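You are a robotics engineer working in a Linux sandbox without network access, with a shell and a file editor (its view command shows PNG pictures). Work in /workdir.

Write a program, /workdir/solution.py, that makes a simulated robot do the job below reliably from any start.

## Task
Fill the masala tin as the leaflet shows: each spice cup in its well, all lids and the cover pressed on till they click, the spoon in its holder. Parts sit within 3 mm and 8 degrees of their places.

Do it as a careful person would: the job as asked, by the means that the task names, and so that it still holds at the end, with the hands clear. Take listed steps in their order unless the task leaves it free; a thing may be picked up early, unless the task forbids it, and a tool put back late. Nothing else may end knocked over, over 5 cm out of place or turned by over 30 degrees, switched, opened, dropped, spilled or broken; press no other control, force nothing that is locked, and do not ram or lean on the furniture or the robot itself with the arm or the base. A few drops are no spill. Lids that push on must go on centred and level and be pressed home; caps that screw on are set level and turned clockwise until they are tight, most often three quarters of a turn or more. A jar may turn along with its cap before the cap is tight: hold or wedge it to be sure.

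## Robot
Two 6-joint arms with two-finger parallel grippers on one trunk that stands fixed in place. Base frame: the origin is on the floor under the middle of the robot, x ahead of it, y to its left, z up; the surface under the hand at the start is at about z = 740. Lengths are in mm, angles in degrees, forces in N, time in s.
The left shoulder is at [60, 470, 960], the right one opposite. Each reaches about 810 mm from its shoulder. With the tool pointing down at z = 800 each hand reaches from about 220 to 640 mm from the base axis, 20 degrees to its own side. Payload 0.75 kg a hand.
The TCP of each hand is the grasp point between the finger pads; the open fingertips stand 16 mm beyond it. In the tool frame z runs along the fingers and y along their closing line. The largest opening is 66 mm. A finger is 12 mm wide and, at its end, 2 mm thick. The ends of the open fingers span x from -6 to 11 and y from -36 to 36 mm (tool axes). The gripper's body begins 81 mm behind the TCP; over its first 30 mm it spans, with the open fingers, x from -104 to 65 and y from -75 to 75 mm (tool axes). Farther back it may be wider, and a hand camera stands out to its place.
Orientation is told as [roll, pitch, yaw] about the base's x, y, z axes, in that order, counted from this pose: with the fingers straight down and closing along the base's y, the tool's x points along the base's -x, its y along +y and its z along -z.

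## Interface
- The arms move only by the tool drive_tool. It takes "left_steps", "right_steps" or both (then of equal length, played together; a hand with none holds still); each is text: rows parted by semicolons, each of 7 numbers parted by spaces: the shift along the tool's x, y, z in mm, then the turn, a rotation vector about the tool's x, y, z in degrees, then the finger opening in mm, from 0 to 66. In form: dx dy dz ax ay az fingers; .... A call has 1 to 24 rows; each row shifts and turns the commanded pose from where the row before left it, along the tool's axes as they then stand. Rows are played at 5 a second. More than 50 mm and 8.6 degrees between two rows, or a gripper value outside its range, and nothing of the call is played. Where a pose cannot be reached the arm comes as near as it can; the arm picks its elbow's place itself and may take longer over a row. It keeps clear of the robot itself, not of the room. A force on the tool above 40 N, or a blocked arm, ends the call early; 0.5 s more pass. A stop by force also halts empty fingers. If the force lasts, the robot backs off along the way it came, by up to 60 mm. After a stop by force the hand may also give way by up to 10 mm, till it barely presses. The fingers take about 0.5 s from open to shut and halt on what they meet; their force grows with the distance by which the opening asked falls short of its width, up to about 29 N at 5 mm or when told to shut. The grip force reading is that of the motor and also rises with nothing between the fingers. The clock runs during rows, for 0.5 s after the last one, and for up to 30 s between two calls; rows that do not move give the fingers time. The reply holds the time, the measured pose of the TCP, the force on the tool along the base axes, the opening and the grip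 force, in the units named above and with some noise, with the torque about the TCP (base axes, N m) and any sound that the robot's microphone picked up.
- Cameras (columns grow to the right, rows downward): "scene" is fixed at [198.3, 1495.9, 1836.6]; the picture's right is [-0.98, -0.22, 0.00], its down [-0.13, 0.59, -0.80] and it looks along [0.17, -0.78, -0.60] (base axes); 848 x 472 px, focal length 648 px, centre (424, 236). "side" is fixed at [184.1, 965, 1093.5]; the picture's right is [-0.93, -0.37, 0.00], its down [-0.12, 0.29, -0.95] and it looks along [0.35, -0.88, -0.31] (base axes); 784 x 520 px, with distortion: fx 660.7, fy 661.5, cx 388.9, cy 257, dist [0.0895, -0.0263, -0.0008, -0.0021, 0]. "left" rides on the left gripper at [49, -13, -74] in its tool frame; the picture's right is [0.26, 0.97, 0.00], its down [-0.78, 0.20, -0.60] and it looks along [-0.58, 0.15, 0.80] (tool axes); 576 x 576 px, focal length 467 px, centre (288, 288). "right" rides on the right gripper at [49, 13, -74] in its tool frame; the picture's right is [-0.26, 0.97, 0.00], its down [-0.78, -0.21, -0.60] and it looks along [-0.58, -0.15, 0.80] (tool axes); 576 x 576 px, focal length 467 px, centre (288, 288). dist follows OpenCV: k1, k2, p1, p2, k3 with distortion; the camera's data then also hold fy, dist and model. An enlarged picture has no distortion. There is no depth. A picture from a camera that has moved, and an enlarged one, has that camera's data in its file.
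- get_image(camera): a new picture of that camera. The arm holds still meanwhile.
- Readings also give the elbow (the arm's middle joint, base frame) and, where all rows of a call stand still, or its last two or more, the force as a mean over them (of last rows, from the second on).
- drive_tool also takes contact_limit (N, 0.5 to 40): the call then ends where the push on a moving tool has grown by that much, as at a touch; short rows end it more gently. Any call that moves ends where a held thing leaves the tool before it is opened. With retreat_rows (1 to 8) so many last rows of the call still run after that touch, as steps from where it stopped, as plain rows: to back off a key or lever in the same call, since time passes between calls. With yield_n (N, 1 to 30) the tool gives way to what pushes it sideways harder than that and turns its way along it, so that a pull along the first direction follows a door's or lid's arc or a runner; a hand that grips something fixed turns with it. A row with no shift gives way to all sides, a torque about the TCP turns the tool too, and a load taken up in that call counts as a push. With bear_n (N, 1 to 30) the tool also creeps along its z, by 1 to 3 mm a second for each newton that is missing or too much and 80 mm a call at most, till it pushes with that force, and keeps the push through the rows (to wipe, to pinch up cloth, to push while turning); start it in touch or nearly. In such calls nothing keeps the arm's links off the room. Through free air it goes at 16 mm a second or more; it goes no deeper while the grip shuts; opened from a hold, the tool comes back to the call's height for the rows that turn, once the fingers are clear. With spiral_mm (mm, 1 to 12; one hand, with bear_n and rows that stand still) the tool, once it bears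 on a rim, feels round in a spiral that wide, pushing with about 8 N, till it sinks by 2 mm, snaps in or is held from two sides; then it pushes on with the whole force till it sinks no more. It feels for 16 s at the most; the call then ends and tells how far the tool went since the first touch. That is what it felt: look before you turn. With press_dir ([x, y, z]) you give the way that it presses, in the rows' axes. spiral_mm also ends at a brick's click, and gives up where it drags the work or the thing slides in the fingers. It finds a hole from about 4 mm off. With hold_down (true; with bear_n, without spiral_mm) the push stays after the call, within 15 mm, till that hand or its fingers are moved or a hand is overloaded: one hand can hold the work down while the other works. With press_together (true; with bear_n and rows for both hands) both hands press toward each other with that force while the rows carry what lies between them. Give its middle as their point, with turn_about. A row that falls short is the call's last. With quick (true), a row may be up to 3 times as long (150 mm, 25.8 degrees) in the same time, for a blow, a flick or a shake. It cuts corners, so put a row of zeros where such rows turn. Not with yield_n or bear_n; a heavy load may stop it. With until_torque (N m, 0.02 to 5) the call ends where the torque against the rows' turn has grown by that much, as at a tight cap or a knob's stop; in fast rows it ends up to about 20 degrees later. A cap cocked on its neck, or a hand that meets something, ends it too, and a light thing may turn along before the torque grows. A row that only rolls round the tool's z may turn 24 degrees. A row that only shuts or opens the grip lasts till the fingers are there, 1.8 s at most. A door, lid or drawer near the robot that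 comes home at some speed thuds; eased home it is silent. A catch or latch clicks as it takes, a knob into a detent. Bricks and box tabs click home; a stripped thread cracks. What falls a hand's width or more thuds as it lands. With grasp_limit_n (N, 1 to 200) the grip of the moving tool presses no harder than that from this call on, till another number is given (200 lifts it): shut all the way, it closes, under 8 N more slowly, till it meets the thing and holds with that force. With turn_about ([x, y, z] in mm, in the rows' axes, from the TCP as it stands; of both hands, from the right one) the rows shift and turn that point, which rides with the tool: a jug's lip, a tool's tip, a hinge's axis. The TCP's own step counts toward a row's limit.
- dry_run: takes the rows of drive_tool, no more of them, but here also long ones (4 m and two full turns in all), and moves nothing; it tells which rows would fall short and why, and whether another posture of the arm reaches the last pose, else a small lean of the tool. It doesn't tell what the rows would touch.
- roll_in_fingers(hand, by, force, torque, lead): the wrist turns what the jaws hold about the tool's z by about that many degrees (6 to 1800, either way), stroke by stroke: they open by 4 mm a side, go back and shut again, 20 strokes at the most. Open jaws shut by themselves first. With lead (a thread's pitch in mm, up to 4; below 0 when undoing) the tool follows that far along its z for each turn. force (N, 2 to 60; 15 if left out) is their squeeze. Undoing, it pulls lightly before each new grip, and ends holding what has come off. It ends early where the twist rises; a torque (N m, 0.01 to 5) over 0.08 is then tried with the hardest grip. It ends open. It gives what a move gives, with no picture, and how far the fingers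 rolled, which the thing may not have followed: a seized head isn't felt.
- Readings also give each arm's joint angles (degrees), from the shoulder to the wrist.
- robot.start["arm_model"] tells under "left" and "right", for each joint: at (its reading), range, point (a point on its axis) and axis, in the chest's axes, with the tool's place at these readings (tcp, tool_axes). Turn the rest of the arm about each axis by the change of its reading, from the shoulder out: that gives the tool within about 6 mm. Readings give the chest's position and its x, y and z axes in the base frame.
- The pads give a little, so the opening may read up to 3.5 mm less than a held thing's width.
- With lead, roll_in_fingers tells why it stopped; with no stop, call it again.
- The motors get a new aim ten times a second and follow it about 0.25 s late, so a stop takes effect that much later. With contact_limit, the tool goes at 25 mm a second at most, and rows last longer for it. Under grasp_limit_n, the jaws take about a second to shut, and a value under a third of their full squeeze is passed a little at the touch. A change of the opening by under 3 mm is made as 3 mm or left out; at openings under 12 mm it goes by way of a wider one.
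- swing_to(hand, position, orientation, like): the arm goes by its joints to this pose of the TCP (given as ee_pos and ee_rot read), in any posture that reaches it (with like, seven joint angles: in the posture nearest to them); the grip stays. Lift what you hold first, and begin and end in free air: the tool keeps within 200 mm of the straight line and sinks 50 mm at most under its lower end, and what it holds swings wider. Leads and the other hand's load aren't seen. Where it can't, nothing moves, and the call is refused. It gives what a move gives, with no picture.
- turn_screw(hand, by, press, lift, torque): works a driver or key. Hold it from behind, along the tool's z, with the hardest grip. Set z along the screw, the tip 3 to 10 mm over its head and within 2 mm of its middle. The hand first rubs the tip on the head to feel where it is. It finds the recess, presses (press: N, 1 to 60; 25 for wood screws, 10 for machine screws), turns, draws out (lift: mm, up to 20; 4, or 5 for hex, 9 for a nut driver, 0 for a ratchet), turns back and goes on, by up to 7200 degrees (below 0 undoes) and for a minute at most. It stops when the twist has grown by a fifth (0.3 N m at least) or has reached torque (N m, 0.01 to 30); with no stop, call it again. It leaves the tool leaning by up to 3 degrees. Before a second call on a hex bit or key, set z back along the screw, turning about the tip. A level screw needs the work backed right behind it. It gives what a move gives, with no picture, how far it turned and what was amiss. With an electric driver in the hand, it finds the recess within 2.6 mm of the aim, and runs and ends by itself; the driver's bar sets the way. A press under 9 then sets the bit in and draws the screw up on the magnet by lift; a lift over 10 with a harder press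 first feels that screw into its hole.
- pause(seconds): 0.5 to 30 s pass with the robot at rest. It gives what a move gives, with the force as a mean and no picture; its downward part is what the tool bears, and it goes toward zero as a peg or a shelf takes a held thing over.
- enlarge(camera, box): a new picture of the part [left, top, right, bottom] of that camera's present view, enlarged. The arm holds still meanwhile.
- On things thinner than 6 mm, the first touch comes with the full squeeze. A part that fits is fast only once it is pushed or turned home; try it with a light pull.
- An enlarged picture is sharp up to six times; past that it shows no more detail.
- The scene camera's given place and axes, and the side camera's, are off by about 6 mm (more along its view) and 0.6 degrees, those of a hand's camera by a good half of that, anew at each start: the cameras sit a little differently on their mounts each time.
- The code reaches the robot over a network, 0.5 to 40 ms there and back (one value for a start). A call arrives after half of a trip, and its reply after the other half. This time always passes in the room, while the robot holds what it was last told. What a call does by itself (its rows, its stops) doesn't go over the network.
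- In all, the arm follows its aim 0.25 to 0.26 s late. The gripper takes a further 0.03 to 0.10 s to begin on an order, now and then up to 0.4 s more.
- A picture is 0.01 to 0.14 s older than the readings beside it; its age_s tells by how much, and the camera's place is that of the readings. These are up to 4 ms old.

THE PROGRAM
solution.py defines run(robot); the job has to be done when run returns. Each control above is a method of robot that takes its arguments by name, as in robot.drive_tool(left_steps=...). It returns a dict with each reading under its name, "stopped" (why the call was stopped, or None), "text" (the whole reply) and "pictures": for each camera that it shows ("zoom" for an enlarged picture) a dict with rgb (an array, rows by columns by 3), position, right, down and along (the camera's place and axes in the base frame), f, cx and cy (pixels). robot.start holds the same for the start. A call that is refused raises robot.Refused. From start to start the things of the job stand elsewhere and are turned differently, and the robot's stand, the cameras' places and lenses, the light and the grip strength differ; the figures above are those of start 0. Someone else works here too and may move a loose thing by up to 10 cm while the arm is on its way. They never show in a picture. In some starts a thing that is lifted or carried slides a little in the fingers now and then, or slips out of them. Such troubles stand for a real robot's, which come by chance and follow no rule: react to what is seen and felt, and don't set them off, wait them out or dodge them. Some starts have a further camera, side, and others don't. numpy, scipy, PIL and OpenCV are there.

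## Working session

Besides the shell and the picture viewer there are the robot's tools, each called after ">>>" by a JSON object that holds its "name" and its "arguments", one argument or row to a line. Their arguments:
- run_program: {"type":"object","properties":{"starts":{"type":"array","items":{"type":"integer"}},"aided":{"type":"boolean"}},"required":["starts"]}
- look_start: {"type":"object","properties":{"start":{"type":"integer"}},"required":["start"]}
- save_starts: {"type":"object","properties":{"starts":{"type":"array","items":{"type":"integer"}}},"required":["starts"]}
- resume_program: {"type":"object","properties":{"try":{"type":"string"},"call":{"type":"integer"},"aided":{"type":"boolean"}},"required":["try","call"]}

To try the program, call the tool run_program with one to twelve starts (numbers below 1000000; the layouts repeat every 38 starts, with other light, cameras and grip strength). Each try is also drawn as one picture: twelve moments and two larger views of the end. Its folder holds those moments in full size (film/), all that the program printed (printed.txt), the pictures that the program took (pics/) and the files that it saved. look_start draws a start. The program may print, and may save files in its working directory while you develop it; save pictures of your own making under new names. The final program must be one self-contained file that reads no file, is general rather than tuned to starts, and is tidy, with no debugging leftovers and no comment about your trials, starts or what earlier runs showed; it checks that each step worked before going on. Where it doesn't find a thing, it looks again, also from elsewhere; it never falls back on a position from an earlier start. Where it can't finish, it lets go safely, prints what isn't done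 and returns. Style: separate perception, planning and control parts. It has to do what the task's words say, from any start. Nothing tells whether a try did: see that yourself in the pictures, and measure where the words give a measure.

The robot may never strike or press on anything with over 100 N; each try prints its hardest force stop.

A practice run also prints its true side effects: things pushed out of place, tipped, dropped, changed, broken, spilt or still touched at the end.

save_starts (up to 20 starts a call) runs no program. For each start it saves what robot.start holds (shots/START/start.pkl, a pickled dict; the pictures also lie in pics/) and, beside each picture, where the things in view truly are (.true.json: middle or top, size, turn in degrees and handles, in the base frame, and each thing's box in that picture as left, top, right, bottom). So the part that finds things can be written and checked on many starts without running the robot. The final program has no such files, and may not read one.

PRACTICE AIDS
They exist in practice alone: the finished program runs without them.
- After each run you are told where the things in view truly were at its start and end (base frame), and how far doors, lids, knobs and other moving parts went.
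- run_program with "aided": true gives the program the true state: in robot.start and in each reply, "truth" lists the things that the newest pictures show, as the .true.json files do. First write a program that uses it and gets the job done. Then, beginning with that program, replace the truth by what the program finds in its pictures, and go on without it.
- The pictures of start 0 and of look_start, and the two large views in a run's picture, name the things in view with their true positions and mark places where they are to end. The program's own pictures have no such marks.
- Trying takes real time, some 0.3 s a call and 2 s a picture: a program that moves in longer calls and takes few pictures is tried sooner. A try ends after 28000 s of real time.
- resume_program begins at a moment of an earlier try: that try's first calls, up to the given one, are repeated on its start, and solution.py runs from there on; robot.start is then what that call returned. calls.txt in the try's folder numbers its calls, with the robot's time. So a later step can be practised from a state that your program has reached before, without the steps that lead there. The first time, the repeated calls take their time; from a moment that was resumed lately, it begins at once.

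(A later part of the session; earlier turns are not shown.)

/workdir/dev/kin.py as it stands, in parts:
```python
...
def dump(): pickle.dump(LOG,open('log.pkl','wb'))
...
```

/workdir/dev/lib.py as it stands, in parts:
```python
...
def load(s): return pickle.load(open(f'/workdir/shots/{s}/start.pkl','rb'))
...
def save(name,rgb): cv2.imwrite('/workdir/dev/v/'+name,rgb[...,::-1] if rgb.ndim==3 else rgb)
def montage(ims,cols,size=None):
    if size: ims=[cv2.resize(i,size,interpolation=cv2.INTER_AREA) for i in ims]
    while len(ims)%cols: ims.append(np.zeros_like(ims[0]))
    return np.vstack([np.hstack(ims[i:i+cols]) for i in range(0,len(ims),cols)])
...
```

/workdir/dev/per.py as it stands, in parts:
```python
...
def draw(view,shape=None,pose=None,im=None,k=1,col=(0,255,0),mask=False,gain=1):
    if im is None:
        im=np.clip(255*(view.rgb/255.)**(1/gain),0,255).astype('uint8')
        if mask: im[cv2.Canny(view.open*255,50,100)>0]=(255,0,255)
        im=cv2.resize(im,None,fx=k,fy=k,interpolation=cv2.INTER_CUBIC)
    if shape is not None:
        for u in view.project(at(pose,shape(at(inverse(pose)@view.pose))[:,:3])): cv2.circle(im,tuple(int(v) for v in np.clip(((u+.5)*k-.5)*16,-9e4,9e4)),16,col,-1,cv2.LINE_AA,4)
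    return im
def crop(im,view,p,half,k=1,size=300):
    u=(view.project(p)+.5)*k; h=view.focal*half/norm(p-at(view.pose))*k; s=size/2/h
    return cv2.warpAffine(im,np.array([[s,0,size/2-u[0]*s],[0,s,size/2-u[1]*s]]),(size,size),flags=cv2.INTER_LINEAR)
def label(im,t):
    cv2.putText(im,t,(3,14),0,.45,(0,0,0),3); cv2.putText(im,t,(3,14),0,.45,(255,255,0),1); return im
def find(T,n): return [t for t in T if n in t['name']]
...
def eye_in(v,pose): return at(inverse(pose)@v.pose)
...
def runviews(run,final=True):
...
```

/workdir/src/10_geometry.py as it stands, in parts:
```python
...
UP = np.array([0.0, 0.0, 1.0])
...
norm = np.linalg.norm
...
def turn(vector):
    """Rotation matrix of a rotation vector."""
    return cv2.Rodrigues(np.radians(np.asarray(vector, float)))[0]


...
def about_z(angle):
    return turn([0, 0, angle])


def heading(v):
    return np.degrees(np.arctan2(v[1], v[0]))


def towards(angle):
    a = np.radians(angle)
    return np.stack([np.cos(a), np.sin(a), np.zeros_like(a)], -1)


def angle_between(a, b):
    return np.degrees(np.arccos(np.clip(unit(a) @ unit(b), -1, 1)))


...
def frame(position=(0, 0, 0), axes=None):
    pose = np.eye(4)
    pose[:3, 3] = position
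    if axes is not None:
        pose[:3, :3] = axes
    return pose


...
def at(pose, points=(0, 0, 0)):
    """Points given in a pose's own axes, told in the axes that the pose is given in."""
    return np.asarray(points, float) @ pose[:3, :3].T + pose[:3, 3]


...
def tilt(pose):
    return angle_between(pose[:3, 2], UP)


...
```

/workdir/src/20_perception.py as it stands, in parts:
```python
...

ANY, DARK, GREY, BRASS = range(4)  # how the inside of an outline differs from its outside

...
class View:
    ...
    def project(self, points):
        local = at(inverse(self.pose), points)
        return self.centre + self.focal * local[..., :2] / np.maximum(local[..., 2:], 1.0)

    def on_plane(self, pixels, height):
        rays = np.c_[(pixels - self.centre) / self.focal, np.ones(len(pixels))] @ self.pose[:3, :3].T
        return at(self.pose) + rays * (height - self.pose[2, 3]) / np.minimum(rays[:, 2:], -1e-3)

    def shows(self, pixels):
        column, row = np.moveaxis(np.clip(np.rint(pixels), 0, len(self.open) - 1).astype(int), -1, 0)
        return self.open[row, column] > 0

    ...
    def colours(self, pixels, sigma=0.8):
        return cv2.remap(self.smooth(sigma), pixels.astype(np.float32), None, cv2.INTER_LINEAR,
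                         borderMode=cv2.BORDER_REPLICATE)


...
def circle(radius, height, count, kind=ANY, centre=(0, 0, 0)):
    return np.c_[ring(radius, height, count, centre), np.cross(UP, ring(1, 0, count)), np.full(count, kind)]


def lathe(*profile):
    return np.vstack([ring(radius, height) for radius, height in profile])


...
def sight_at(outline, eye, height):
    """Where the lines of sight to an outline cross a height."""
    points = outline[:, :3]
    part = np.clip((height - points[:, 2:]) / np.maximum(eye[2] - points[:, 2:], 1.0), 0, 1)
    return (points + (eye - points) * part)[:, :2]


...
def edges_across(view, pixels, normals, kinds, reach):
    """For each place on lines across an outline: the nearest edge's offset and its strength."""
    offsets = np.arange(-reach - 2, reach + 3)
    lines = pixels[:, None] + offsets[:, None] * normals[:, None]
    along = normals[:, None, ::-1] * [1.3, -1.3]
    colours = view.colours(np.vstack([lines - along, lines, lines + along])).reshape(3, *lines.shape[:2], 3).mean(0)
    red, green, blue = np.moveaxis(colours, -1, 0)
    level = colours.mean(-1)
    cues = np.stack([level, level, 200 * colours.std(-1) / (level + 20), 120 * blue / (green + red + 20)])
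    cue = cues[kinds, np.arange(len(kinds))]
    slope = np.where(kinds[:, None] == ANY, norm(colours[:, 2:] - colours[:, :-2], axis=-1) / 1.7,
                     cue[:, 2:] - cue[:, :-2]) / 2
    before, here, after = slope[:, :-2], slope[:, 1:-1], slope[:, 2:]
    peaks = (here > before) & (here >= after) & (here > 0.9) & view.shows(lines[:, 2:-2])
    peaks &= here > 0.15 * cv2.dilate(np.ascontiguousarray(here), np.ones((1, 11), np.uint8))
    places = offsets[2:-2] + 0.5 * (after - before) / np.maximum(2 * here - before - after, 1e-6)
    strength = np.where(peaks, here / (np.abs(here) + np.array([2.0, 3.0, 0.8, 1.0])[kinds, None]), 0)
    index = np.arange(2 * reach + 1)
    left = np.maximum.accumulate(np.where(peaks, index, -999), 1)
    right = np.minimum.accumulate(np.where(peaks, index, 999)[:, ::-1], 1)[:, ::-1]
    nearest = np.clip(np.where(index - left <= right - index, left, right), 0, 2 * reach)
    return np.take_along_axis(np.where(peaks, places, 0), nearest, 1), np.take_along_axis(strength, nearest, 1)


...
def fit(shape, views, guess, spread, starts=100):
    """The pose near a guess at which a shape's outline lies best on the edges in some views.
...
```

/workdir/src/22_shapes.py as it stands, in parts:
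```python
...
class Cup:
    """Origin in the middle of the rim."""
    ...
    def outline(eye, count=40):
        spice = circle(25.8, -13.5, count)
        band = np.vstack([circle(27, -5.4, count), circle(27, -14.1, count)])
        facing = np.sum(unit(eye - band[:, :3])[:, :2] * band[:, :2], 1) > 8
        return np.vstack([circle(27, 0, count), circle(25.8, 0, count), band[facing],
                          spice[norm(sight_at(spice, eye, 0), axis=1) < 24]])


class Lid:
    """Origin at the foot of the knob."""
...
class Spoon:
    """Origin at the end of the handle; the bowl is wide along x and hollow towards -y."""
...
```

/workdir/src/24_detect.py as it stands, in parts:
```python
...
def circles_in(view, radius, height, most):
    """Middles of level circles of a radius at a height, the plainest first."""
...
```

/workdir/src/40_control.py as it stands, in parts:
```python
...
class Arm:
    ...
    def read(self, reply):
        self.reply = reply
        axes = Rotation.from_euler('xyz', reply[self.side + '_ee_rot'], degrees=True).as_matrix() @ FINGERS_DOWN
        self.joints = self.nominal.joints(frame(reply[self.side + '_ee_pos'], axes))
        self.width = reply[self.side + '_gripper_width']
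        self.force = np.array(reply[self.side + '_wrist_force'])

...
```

View /workdir/dev/v/z.png

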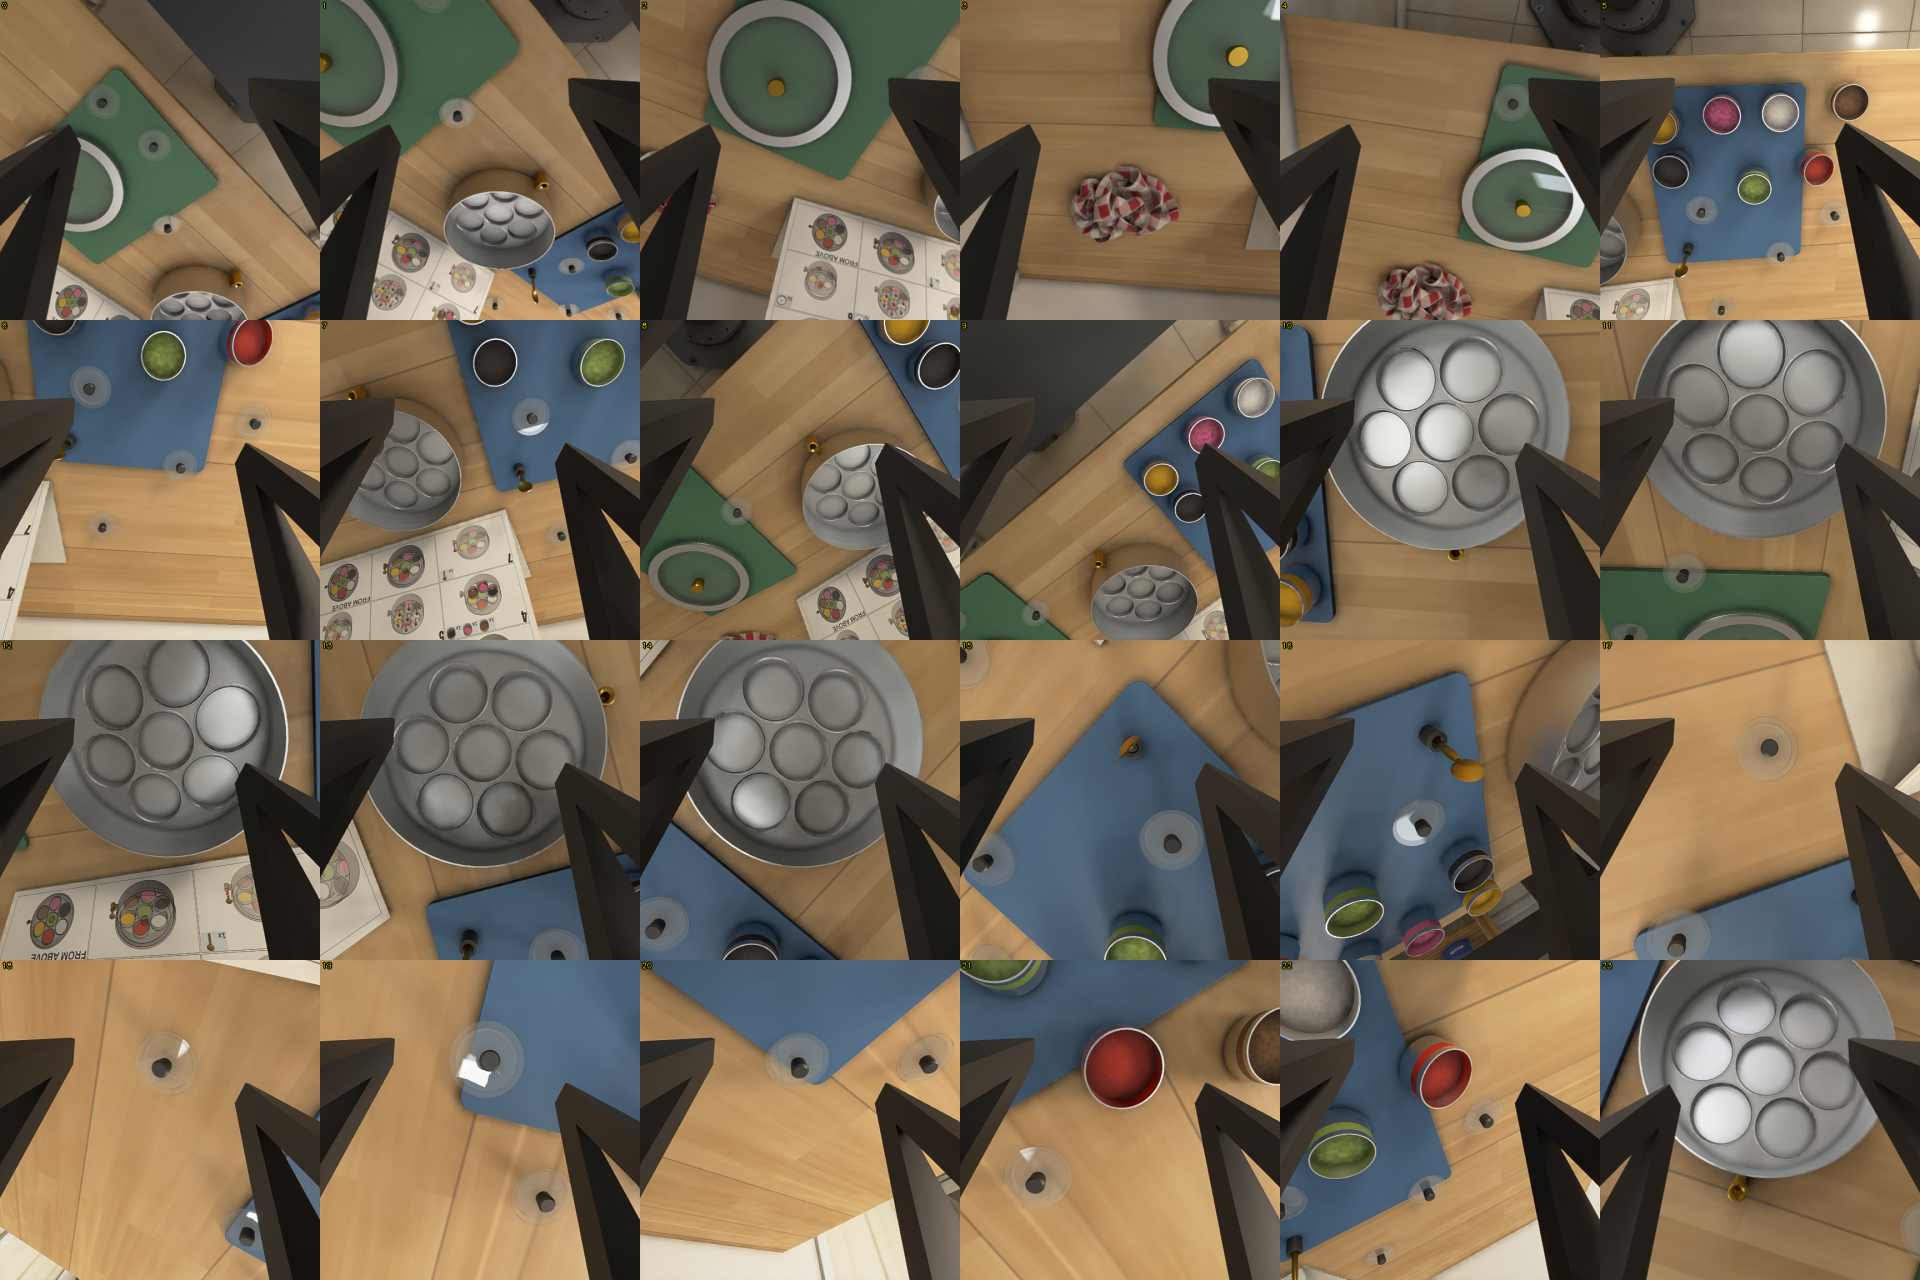

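View /workdir/start0/pics/000_scene.png

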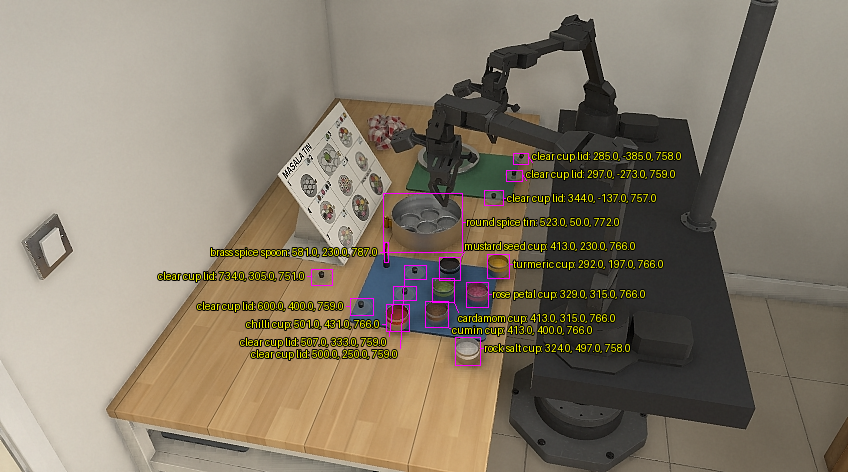

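```bash
cd /workdir/dev && cat >> per.py <<'E'
RUNS=[3,4,5,8,10,11,21,24,25,28,34,36]
def alltruth(V,idx=range(10)):
    out=[]
    for i in idx:
        for t in V.rec[i]['truth']:
            if 'centre' in t and not any(o['name']==t['name'] and norm(np.subtract(o['centre'],t['centre']))<6 for o in out): out.append(t)
    return out
E
cat > t.py <<'E'
from per import *
R=[];t0=time.time()
for s in RUNS:
    V=runviews('012_start%d'%s); T=[t for t in alltruth(V) if t['name'].endswith('cup')]
    for i in range(10):
        v=V[i]
        for p in circles_in(v,26.5,781,12):
            f=fit(Cup.outline,[v],frame(p),[4,4,4,6,6,0],30)
            t=min(T,key=lambda t:norm(np.array(t['centre'])-at(f.pose,[0,0,-18]))); e=at(f.pose,[0,0,-18])-t['centre']
            eye=eye_in(v,f.pose); sp=np.vstack([circle(r,-13.5,16) for r in (6,12,18)]); sp=sp[norm(sight_at(sp,eye,0),axis=1)<22]; u=v.project(at(f.pose,sp[:,:3])); u=u[v.shows(u)]
            c=np.median(v.colours(u[None])[0],0) if len(u)>5 else np.zeros(3)
            R.append((s,i,t['name'],norm(e),e,f.support,f.share,tilt(f.pose),t['tilt'],c,at(f.pose),angle_between(eye,UP)))
pickle.dump(R,open('cups.pkl','wb')); print(time.time()-t0,len(R))
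g=[r for r in R if r[3]<12 and r[6]>.6]; b=[r for r in R if r[3]>=12 and r[6]>.6]
print('good',len(g),np.percentile([r[5] for r in g],[0,2,10,50,90]),np.percentile([r[3] for r in g],[50,90,99]))
print('bad',len(b),np.percentile([r[5] for r in b],[50,90,98,100]))
for r in sorted(b,key=lambda r:-r[5])[:14]: print(r[0],r[1],r[2],round(r[3]),round(r[5],2),round(r[6],2),r[10].round(),round(r[11]))
E
python t.py
```

```text
23.329640865325928 1440
good 225 [0.44 0.52 0.61 0.66 0.71] [ 6.27  9.73 11.39]
bad 1095 [0.44 0.57 0.66 0.75]
4 5 cumin cup 12 0.75 0.71 [665. 541. 781.] 52
4 1 cardamom cup 13 0.74 1.0 [526. 364. 781.] 59
4 1 mustard seed cup 13 0.73 1.0 [526. 280. 780.] 57
4 6 cardamom cup 17 0.73 1.0 [525. 359. 783.] 6
4 1 rose petal cup 13 0.73 1.0 [442. 366. 780.] 58
4 7 turmeric cup 15 0.71 1.0 [439. 232. 782.] 3
25 1 chilli cup 15 0.71 1.0 [603. 363. 780.] 61
24 2 mustard seed cup 313 0.71 1.0 [ 504. -220.  781.] 21
8 6 cumin cup 13 0.7 1.0 [538. 385. 780.] 9
8 8 turmeric cup 13 0.7 1.0 [387. 125. 781.] 9
4 1 turmeric cup 13 0.69 1.0 [441. 240. 779.] 52
25 1 rock salt cup 12 0.69 1.0 [481. 368. 782.] 57
25 0 turmeric cup 14 0.69 1.0 [416. 154. 781.] 54
8 1 cumin cup 18 0.68 1.0 [535. 375. 781.] 63
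```

```bash
cd /workdir/dev && cat > t2.py <<'E'
from per import *
R=pickle.load(open('cups.pkl','rb'))
g=[r for r in R if r[3]<20 and r[6]>.6 and r[11]<45]; b=[r for r in R if r[3]>=25 and r[6]>.6 and r[11]<45]
print('good',len(g),np.percentile([r[5] for r in g],[0,2,10,50,90]))
print('bad',len(b),np.percentile([r[5] for r in b],[50,90,98,100]))
for n in sorted({r[2] for r in g}):
    c=np.array([r[9] for r in g if r[2]==n and r[9].any()]); l=np.log(c+3); f=np.c_[l[:,0]-l[:,1],l[:,2]-l[:,1],l.mean(1)]
    print('%-18s'%n,len(c),c.mean(0).round(),f.mean(0),f.std(0),f.min(0),f.max(0))
ims=[]
for r in sorted(b,key=lambda r:-r[5])[:24]+sorted(g,key=lambda r:r[5])[:16]:
    v=runviews('012_start%d'%r[0])[r[1]]; ims.append(label(crop(draw(v,lambda e:circle(27,0,16),frame(r[10])),v,r[10],45,size=200),'%d %d %.2f'%(r[0],r[1],r[5])))
save('z.png',montage(ims,8))
for s in RUNS: print(s,[sum(1 for r in g if r[0]==s and r[2]==n) for n in sorted({r[2] for r in g})])
E
python t2.py
```

```text
good 196 [0.3  0.5  0.59 0.65 0.71]
bad 530 [0.39 0.55 0.62 0.71]
cardamom cup       30 [110. 125.  67.] [-0.12 -0.6   4.61] [0.04 0.04 0.06] [-0.19 -0.71  4.51] [ 0.   -0.55  4.72]
chilli cup         24 [133.  48.  42.] [ 0.97 -0.14  4.22] [0.04 0.04 0.08] [ 0.89 -0.25  4.04] [ 1.11 -0.08  4.35]
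cumin cup          26 [91. 68. 49.] [ 0.29 -0.31  4.25] [0.05 0.05 0.07] [ 0.23 -0.43  4.11] [ 0.43 -0.18  4.38]
mustard seed cup   41 [50. 44. 42.] [ 0.11 -0.05  3.87] [0.04 0.04 0.1 ] [ 0.03 -0.15  3.64] [0.23 0.03 4.04]
rock salt cup      22 [172. 165. 158.] [ 0.04 -0.04  5.12] [0.04 0.04 0.07] [-0.   -0.15  4.93] [0.15 0.02 5.23]
rose petal cup     24 [153.  75.  98.] [0.69 0.26 4.67] [0.04 0.04 0.06] [0.63 0.17 4.56] [0.81 0.32 4.79]
turmeric cup       29 [154. 114.  33.] [ 0.29 -1.2   4.45] [0.04 0.18 0.08] [ 0.17 -1.39  4.28] [ 0.41 -0.29  4.57]
3 [3, 2, 1, 4, 2, 2, 1]
4 [3, 1, 0, 3, 2, 3, 3]
5 [4, 3, 2, 3, 2, 2, 1]
8 [2, 2, 3, 3, 1, 3, 4]
10 [2, 2, 3, 3, 2, 2, 1]
11 [3, 3, 3, 3, 3, 2, 4]
21 [3, 2, 1, 4, 2, 2, 3]
24 [3, 4, 4, 3, 2, 2, 3]
25 [2, 1, 3, 3, 3, 1, 3]
28 [3, 1, 0, 5, 0, 2, 4]
34 [1, 2, 3, 4, 2, 1, 1]
36 [1, 1, 3, 3, 1, 2, 1]
```

View /workdir/dev/v/z.png

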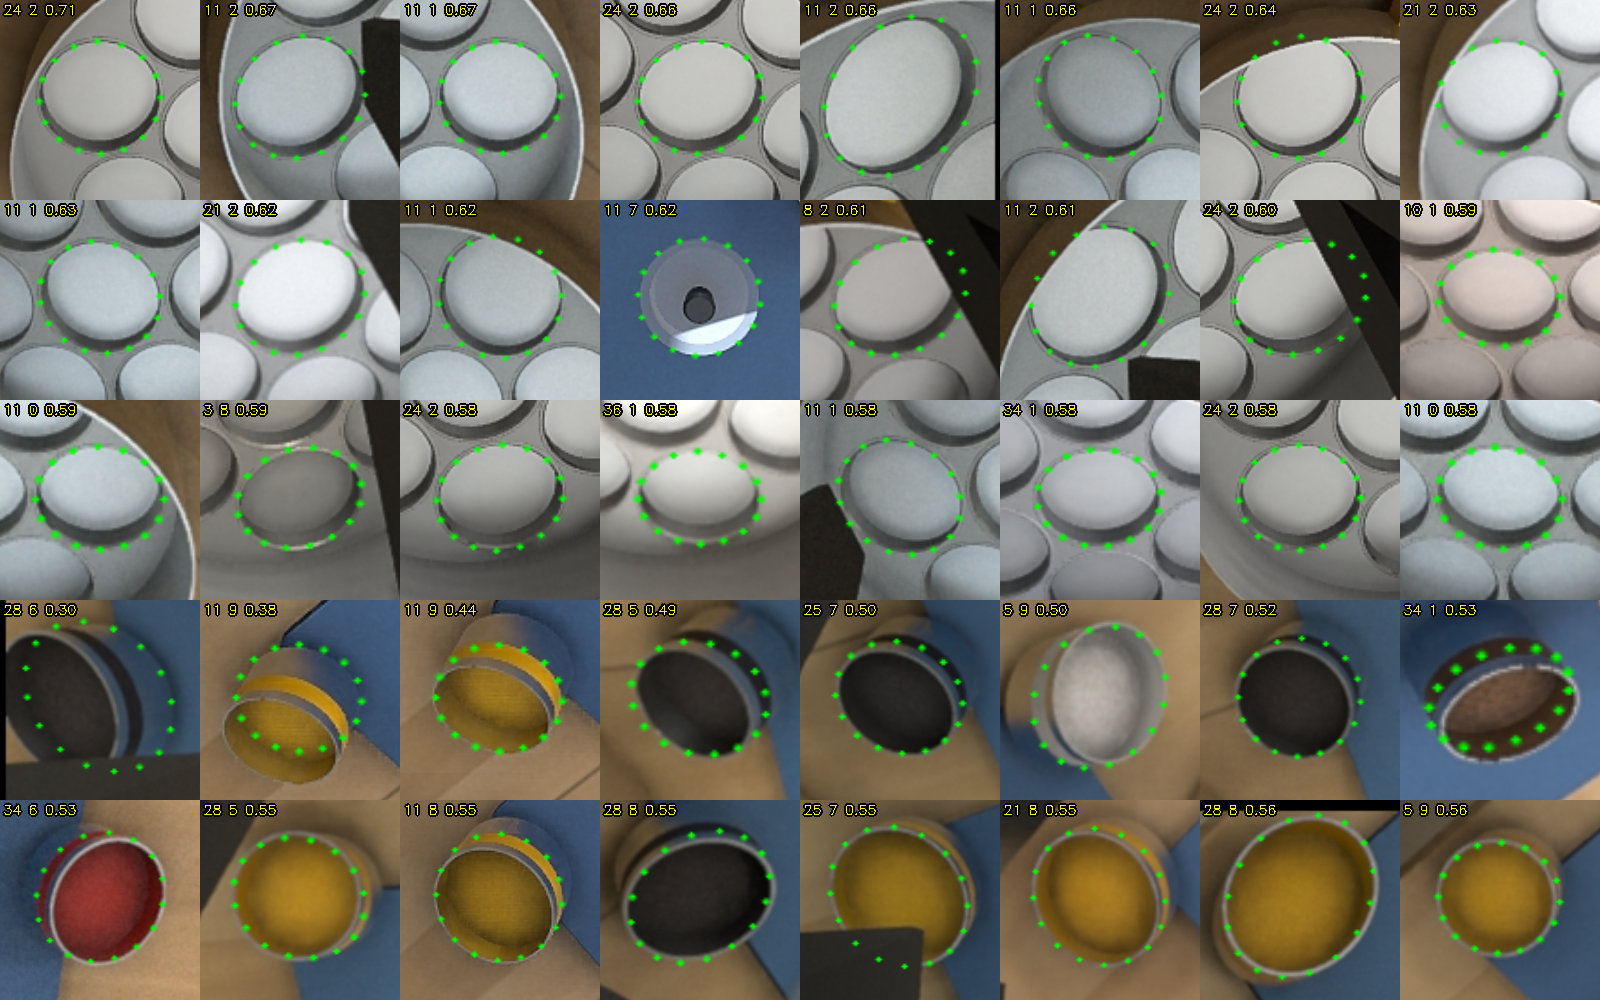

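```bash
cd /workdir && python - <<'E'
import re
p='src/20_perception.py'; s=open(p).read()
s=s.replace("ANY, DARK, GREY, BRASS = range(4)","ANY, DARK, GREY, BRASS, STEEL = range(5)")
s=s.replace("cues = np.stack([level, level, 200 * colours.std(-1) / (level + 20), 120 * blue / (green + red + 20)])",
"cues = np.stack([level, colours.max(-1), 200 * colours.std(-1) / (level + 20), 120 * blue / (green + red + 20),\n                     -colours.min(-1)])")
s=s.replace("np.array([2.0, 3.0, 0.8, 1.0])","np.array([2.0, 3.0, 0.8, 1.0, 3.0])")
s=s.replace('''def lathe(*profile):''','''def hole(radius, height, count, kind=ANY, centre=(0, 0, 0)):
    return circle(radius, height, count, kind, centre) * [1, 1, 1, -1, -1, -1, 1]


def lathe(*profile):''')
open(p,'w').write(s)
p='src/22_shapes.py'; s=open(p).read()
s=s.replace("np.vstack([circle(27, 0, count), circle(25.8, 0, count), band[facing],","np.vstack([circle(27, 0, count, STEEL), hole(25.8, 0, count, STEEL), band[facing],")
open(p,'w').write(s)
E
cd dev && cat > t.py <<'E'
from per import *
ims=[]
for s in RUNS:
    V=runviews('012_start%d'%s); T=[t for t in alltruth(V,range(23)) if t['name'].endswith('cup')]; F=[]
    v=V[21]; c=v.on_plane(np.array([[288,200]]),765)[0]; t=min(T,key=lambda t:norm(t['centre']-c))
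    for i in (21,22):
        v=V[i]; p=min(circles_in(v,26.5,781,5),key=lambda p:norm(p-t['centre']))
        f=fit(Cup.outline,[v],frame(p),[5,5,4,9,9,0],150); f=fit(Cup.outline,[v],f.pose,[2,2,3,4,4,0],60); F.append(f)
        ims.append(label(crop(draw(v,Cup.outline,f.pose),v,at(f.pose),45,size=240),'%d %.2f %.1f/%d'%(s,f.support,tilt(f.pose),t['tilt'])))
    g=fit(Cup.outline,[V[21],V[22]],F[0].pose,[2,2,3,4,4,0])
    print(s,t['name'],t['tilt'],[round(tilt(f.pose),1) for f in F+[g]],round(angle_between(F[0].pose[:3,2],F[1].pose[:3,2]),1),at(F[0].pose)-at(F[1].pose),round(g.support,2),at(g.pose,[0,0,-18])-t['centre'])
save('z.png',montage(ims,8))
E
python t.py
```

```text
3 chilli cup 13 [np.float64(13.1), np.float64(13.4), np.float64(13.2)] 0.2 [-0.13  0.44 -0.29] 0.78 [-2.95 -4.85 -1.05]
4 rock salt cup 18 [np.float64(6.2), np.float64(18.3), np.float64(4.5)] 24.4 [-0.26 -4.14 -0.85] 0.46 [11.9  -2.58 -0.01]
5 rock salt cup 18 [np.float64(17.2), np.float64(18.0), np.float64(17.7)] 1.0 [ 0.23 -0.13 -0.15] 0.69 [ 3.96  2.57 -1.11]
8 cardamom cup 0 [np.float64(0.3), np.float64(0.3), np.float64(0.7)] 0.2 [-0.08  0.58  0.05] 0.71 [ 6.71 -4.64  0.1 ]
10 cardamom cup 0 [np.float64(0.2), np.float64(0.3), np.float64(0.3)] 0.2 [ 0.13 -0.83  0.43] 0.7 [ 4.51 -1.53 -0.5 ]
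11 turmeric cup 19 [np.float64(16.1), np.float64(18.9), np.float64(17.3)] 33.4 [ 0.39  1.65 -0.17] 0.42 [ -1.22 -10.94   1.41]
21 turmeric cup 12 [np.float64(8.8), np.float64(12.8), np.float64(6.7)] 20.4 [0.47 0.9  0.05] 0.41 [-0.43 -5.12 -0.04]
24 rock salt cup 14 [np.float64(12.9), np.float64(13.5), np.float64(13.2)] 0.8 [ 1.4   3.07 -0.84] 0.48 [ 0.53 -1.33  3.06]
25 mustard seed cup 13 [np.float64(10.3), np.float64(12.5), np.float64(13.2)] 3.2 [-0.45  0.45 -1.54] 0.64 [1.86 5.13 0.63]
28 turmeric cup 18 [np.float64(17.7), np.float64(6.1), np.float64(18.5)] 14.0 [-21.79  -7.53  -0.08] 0.58 [-2.37  1.32 -1.  ]
34 chilli cup 19 [np.float64(10.3), np.float64(18.9), np.float64(10.9)] 28.4 [ 0.97 -3.87  2.27] 0.37 [-0.51  5.61  0.74]
36 rock salt cup 11 [np.float64(2.4), np.float64(11.4), np.float64(11.0)] 10.0 [ 0.55 -0.47  0.23] 0.77 [ 1.43 -4.6   0.22]
```

View /workdir/dev/v/z.png

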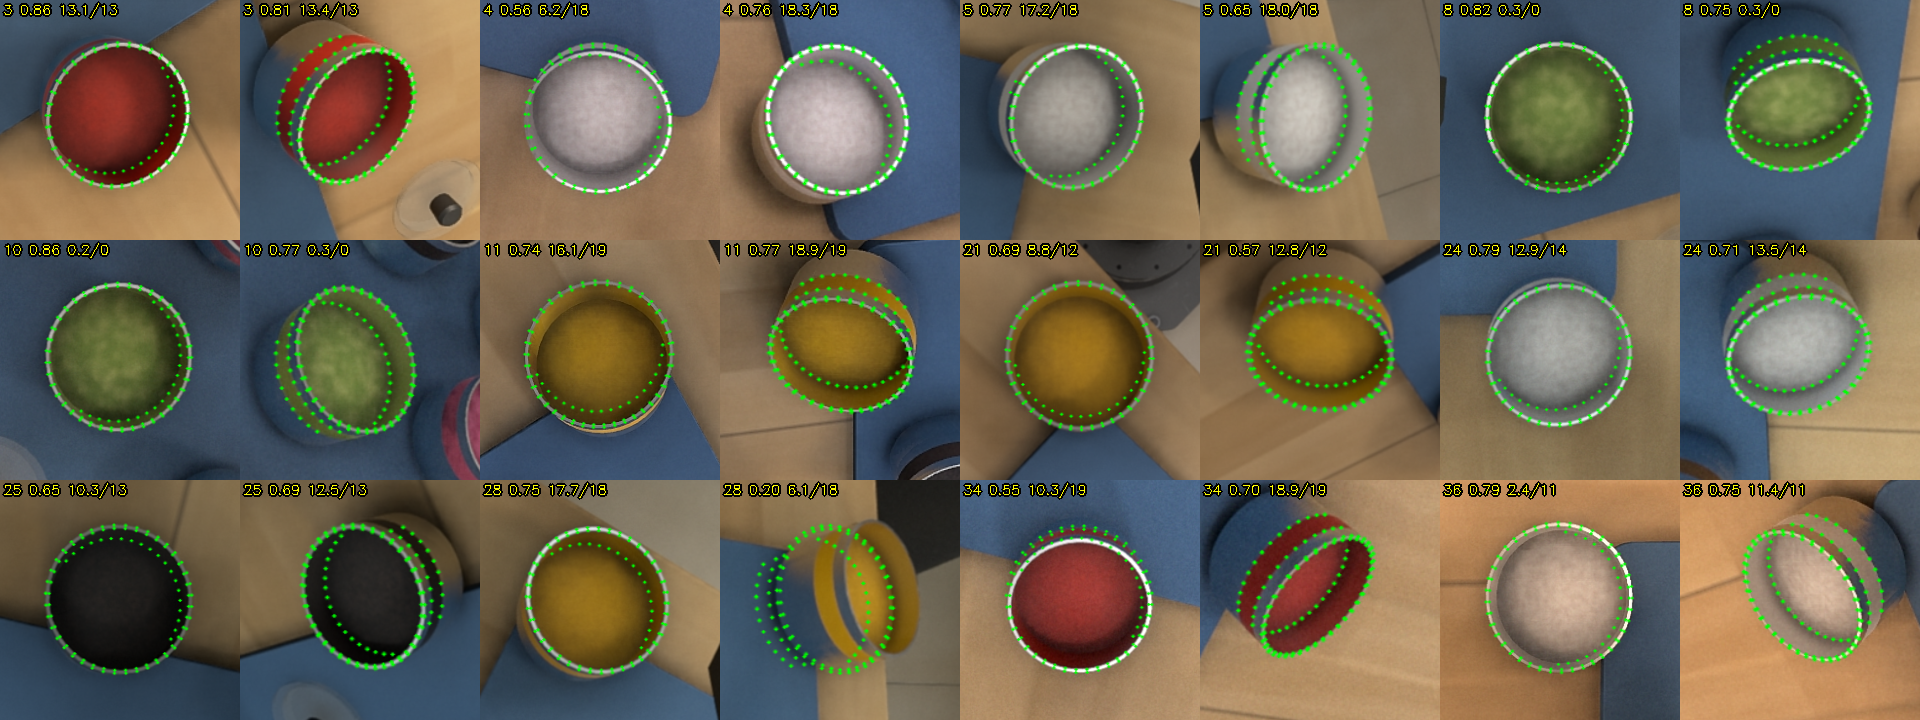

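```bash
cd /workdir && cat >> src/20_perception.py <<'E'
def fit_leaning(shape, views, middle):
    """Fits a round thing that may stand level or lean any way."""
    leans = [np.zeros(3), *15 * towards(np.arange(0, 360, 60))]
    best = max((fit(shape, views, frame(middle, turn(lean)), [4, 4, 4, 4, 4, 0], 24) for lean in leans),
               key=lambda seen: seen.support)
    return fit(shape, views, best.pose, [2, 2, 3, 3, 3, 0], 24)


E
cd dev && cat > t.py <<'E'
from per import *
ims=[]
for s in RUNS:
    V=runviews('012_start%d'%s); A=alltruth(V,range(len(V)))
    for i0 in (21,17,19,30,32):
        if i0+1>=len(V): continue
        T=[t for t in A if t['name'].endswith('cup' if i0==21 else 'lid')]; F=[]; K=Cup if i0==21 else Lid
        v=V[i0]; c=v.on_plane(np.array([[288,200]]),760)[0]; t=min(T,key=lambda t:norm(t['centre']-c)); t0=time.time()
        for i in (i0,i0+1):
            v=V[i]
            if K is Cup: p=min(circles_in(v,26.5,781,5),key=lambda p:norm(p-t['centre']))
            else: p=np.array(t['centre'])-UP*2
            f=fit_leaning(K.outline,[v],p); F.append(f)
            if K is Lid and t['tilt']>2: ims.append(label(crop(draw(v,K.outline,f.pose,k=2),v,at(f.pose),40,size=240,k=2),'%d %.2f %.1f/%d'%(s,f.support,tilt(f.pose),t['tilt'])))
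        print(s,t['name'][-3:],t['tilt'],np.array([tilt(f.pose) for f in F]).round(1),round(angle_between(F[0].pose[:3,2],F[1].pose[:3,2]),1),(at(F[0].pose)-at(F[1].pose)).round(1),np.array([f.support for f in F]))
print(time.time()-t0)
save('z.png',montage(ims[:32],8))
E
python t.py
```

```text
3 cup 13 [13.2 13.4] 0.2 [-0.1  0.4 -0.3] [0.86 0.81]
3 lid 0 [0.8 1.2] 0.4 [-1.1 -0.7 -0.2] [0.69 0.73]
3 lid 0 [0.3 0.5] 0.6 [-0.3 -0.4  0. ] [0.76 0.72]
3 lid 18 [18.2 16.7] 1.5 [ 0.3 -1.2  0.7] [0.7  0.59]
3 lid 0 [0.2 1. ] 0.9 [ 0.  -0.5 -0.2] [0.71 0.67]
4 cup 18 [17.6 18.3] 0.8 [-0.3 -1.3 -0.7] [0.79 0.76]
4 lid 0 [ 4.3 13.7] 10.5 [ 2.2 -0.6 -2.6] [0.59 0.39]
4 lid 0 [4.5 1.1] 3.4 [-0.8 -0.4 -2.2] [0.6  0.67]
4 lid 0 [0.4 0.4] 0.4 [ 1.   0.  -0.2] [0.72 0.71]
4 lid 0 [0.5 0.7] 0.5 [ 0.4 -0.  -1. ] [0.72 0.69]
5 cup 18 [17.2 18. ] 1.0 [ 0.2 -0.1 -0.1] [0.77 0.65]
5 lid 16 [14.9 15.2] 1.2 [ 0.8  0.3 -1.3] [0.73 0.73]
5 lid 0 [0.8 0.7] 1.3 [-0.7 -0.6 -0.1] [0.66 0.69]
5 lid 0 [0.6 0.5] 0.7 [ 0.  -0.4 -1.7] [0.7  0.71]
5 lid 21 [20.3 19.6] 0.9 [ 0.6 -0.5  1.2] [0.71 0.63]
8 cup 0 [0.3 0.2] 0.2 [-0.1  0.6  0.1] [0.82 0.75]
8 lid 0 [1.9 0.6] 1.6 [-0.6 -0.  -0.7] [0.69 0.76]
8 lid 0 [10.9  0.5] 11.2 [-0.2  0.8  0.6] [0.51 0.77]
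8 lid 0 [0.6 0.9] 0.3 [ 0.2 -0.2 -1. ] [0.67 0.64]
8 lid 0 [0.4 0.6] 0.4 [-0.6 -0.8  0.1] [0.67 0.69]
10 cup 0 [0.2 0.3] 0.2 [ 0.1 -0.8  0.4] [0.86 0.77]
10 lid 0 [0.9 1.2] 1.0 [-0.4 -0.9 -0.4] [0.69 0.69]
10 lid 0 [0.9 1. ] 1.9 [-1.  -1.2 -1.4] [0.71 0.67]
10 lid 0 [0.3 0.5] 0.7 [ 0.5 -0.3 -0.2] [0.68 0.66]
10 lid 17 [16.4 16.9] 0.7 [-0.9 -0.4 -0.5] [0.72 0.67]
11 cup 19 [18.8 18.9] 0.4 [-0.2 -0.5 -0.1] [0.85 0.77]
11 lid 0 [1.1 1.1] 1.2 [ 0.2  0.9 -2.7] [0.79 0.73]
11 lid 0 [0.5 0.7] 0.7 [-0.8 -0.  -0.8] [0.81 0.81]
11 lid 0 [0.4 0.8] 0.4 [ 0.2 -1.3 -0.2] [0.7 0.7]
11 lid 0 [1.  0.7] 0.3 [ 1.4 -0.7 -1.4] [0.71 0.69]
21 cup 12 [11.8 12.9] 1.1 [-0.4 -0.1 -0.2] [0.79 0.57]
21 lid 0 [1. 1.] 0.1 [ 0.7 -0.7  0.4] [0.71 0.69]
21 lid 0 [0.3 0.5] 0.9 [-0.7 -0.4 -0.1] [0.72 0.77]
21 lid 0 [0.2 0.3] 0.5 [-0.4 -0.4  1.2] [0.67 0.65]
21 lid 19 [18.6 18.8] 0.2 [-0.4 -1.3 -0.7] [0.71 0.66]
24 cup 14 [12.9 13.5] 0.8 [ 1.4  3.1 -0.8] [0.79 0.71]
24 lid 22 [21.6 22. ] 0.6 [-0.   1.1  0.4] [0.73 0.66]
24 lid 12 [11.7 12. ] 0.5 [-0.2 -1.1 -0.1] [0.68 0.66]
24 lid 0 [0.6 0.8] 0.4 [-1.8 -1.  -1.5] [0.71 0.68]
24 lid 0 [0.7 0.3] 0.8 [-0.2  1.4 -0.8] [0.75 0.73]
25 cup 13 [12.4 12.6] 0.3 [-0.5  0.3 -0.5] [0.69 0.69]
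25 lid 20 [18.8 18.3] 0.8 [-0.2 -0.5 -0.9] [0.68 0.53]
25 lid 0 [0.2 0.6] 0.7 [-0.6 -0.5 -0.4] [0.72 0.69]
25 lid 0 [0.2 1.3] 1.2 [ 0.9 -1.2 -1.2] [0.69 0.61]
25 lid 0 [0.5 2.5] 2.6 [ 1.8  2.1 -4.5] [0.67 0.53]
28 cup 18 [18.  14.5] 30.8 [-19.1  -6.7  -0.5] [0.74 0.17]
28 lid 13 [12.3 12.4] 1.1 [-0.3 -0.6 -0.5] [0.66 0.64]
28 lid 0 [0.2 0.8] 0.9 [-0.9 -0.1 -0. ] [0.72 0.7 ]
28 lid 21 [20.3 21. ] 1.3 [-0.7  0.5 -0.3] [0.76 0.75]
28 lid 0 [0.4 0.6] 0.4 [-0.6 -0.1 -0.9] [0.68 0.72]
34 cup 19 [18.7 18.9] 0.5 [-0.2  0.2  0.1] [0.78 0.7 ]
34 lid 0 [0.9 1.2] 1.1 [ 0.9  0.9 -0.8] [0.71 0.66]
34 lid 0 [0.3 0.5] 0.4 [-0.5  0.1 -0.3] [0.74 0.74]
34 lid 0 [0.8 1.1] 1.5 [ 0.7 -0.3 -0.6] [0.71 0.71]
34 lid 0 [0.4 0.2] 0.6 [-0.6  0.1 -0.1] [0.71 0.71]
36 cup 11 [11.1 11.4] 0.3 [0.4 0.2 0.2] [0.89 0.75]
36 lid 21 [19.9 20.7] 0.7 [-0.1 -0.5  0.4] [0.74 0.69]
36 lid 14 [14.6 14. ] 1.6 [-0.1 -0.6  0.5] [0.73 0.72]
36 lid 0 [1.  1.5] 0.5 [-0.8 -0.3 -0.7] [0.71 0.65]
36 lid 0 [0.4 1.7] 1.6 [ 0.6 -0.7  0.4] [0.73 0.61]
0.18238234519958496
```

View /workdir/dev/v/z.png

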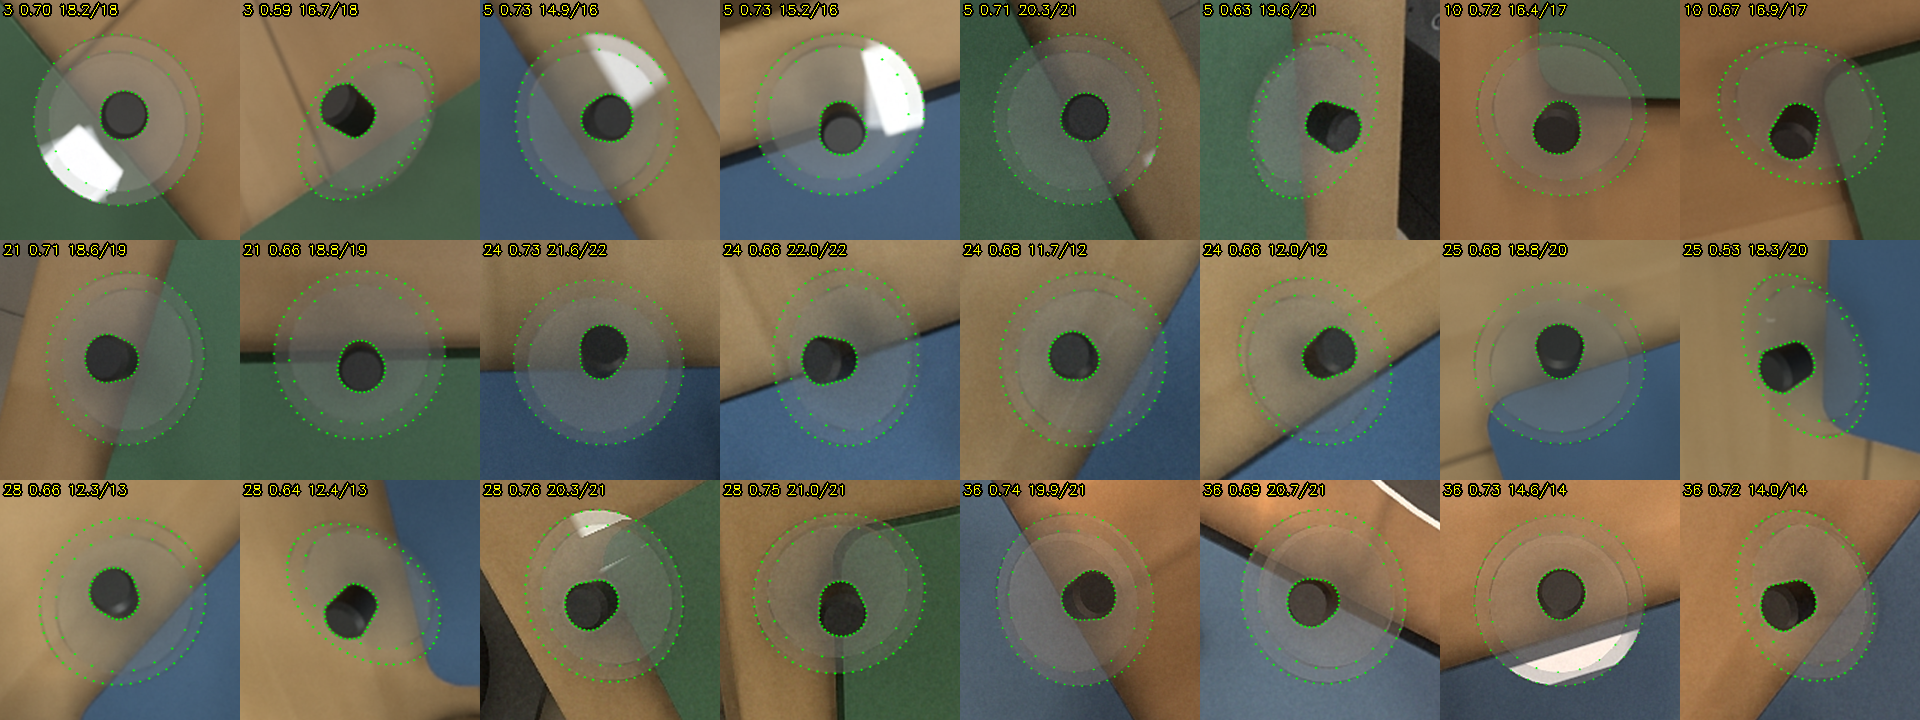

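```bash
cd /workdir/dev && cat > t.py <<'E'
from per import *
ims=[]
for s,i0,i in ((4,17,17),(4,17,18),(4,19,19),(8,19,19),(25,32,33),(25,17,18)):
    V=runviews('012_start%d'%s); A=alltruth(V,range(len(V))); T=[t for t in A if t['name'].endswith('lid')]
    v=V[i0]; c=v.on_plane(np.array([[288,200]]),760)[0]; t=min(T,key=lambda t:norm(t['centre']-c)); v=V[i]
    f=fit_leaning(Lid.outline,[v],np.array(t['centre'])-UP*2); print(t['centre'],at(f.pose))
    ims.append(label(crop(draw(v,Lid.outline,f.pose,k=2),v,at(f.pose),40,size=320,k=2),'%d %.2f %.1f/%d'%(s,f.support,tilt(f.pose),t['tilt'])))
for s in RUNS[:6]:
    V=runviews('012_start%d'%s); t=find(alltruth(V),'spoon')[0]
    for i in (15,16):
        v=V[i]; f=fit(Spoon.standing,[v],frame(np.array(t['centre'])-UP*38.5,about_z(-90)),[6,6,3,1,1,10],200)
        print(s,at(f.pose),f.support,heading(f.pose[:3,0]),t['centre'])
        ims.append(label(crop(draw(v,Spoon.standing,f.pose,k=3),v,at(f.pose,[0,0,45]),(20,40)[i-15],size=320,k=3),'%d %.2f'%(s,f.support)))
save('z.png',montage(ims,6))
E
python t.py
```

```text
[657.0, 365.0, 759.0] [667.61 358.04 754.78]
[657.0, 365.0, 759.0] [665.42 358.67 757.4 ]
[630.0, 448.0, 759.0] [641.44 441.65 755.85]
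[631.0, 215.0, 759.0] [637.58 209.43 757.19]
[413.0, -398.0, 759.0] [ 422.33 -395.67  764.19]
[726.0, 365.0, 758.0] [725.56 372.73 756.87]
3 [576.52 272.75 748.25] 0.36815207848551385 -90.6373915593188 [581.0, 280.0, 787.0]
3 [576.48 272.64 748.22] 0.6480111052760444 -89.98670204725512 [581.0, 280.0, 787.0]
4 [690.72 272.4  748.52] 0.45128074635394944 -90.71334402246964 [681.0, 280.0, 787.0]
4 [691.89 271.87 747.74] 0.6277373812952556 -90.38593944054061 [681.0, 280.0, 787.0]
5 [585.94 183.2  748.65] 0.4283649490982006 -90.1161482876281 [581.0, 180.0, 787.0]
5 [586.15 182.   746.34] 0.5880268953785427 -90.8641169855639 [581.0, 180.0, 787.0]
8 [636.27 123.24 748.55] 0.42686126811173525 -90.94059103967494 [631.0, 130.0, 787.0]
8 [636.4  122.73 747.72] 0.6106038865641332 -91.44633123244898 [631.0, 130.0, 787.0]
10 [585.71 227.41 748.62] 0.42589811076681366 -88.49133827062421 [581.0, 230.0, 787.0]
10 [584.89 227.25 747.56] 0.6121980019970559 -90.04056848174508 [581.0, 230.0, 787.0]
11 [582.2  127.1  748.68] 0.5027357792739966 -89.71975167508717 [581.0, 130.0, 787.0]
11 [583.98 128.66 747.61] 0.6707902077061143 -91.74552848281668 [581.0, 130.0, 787.0]
```

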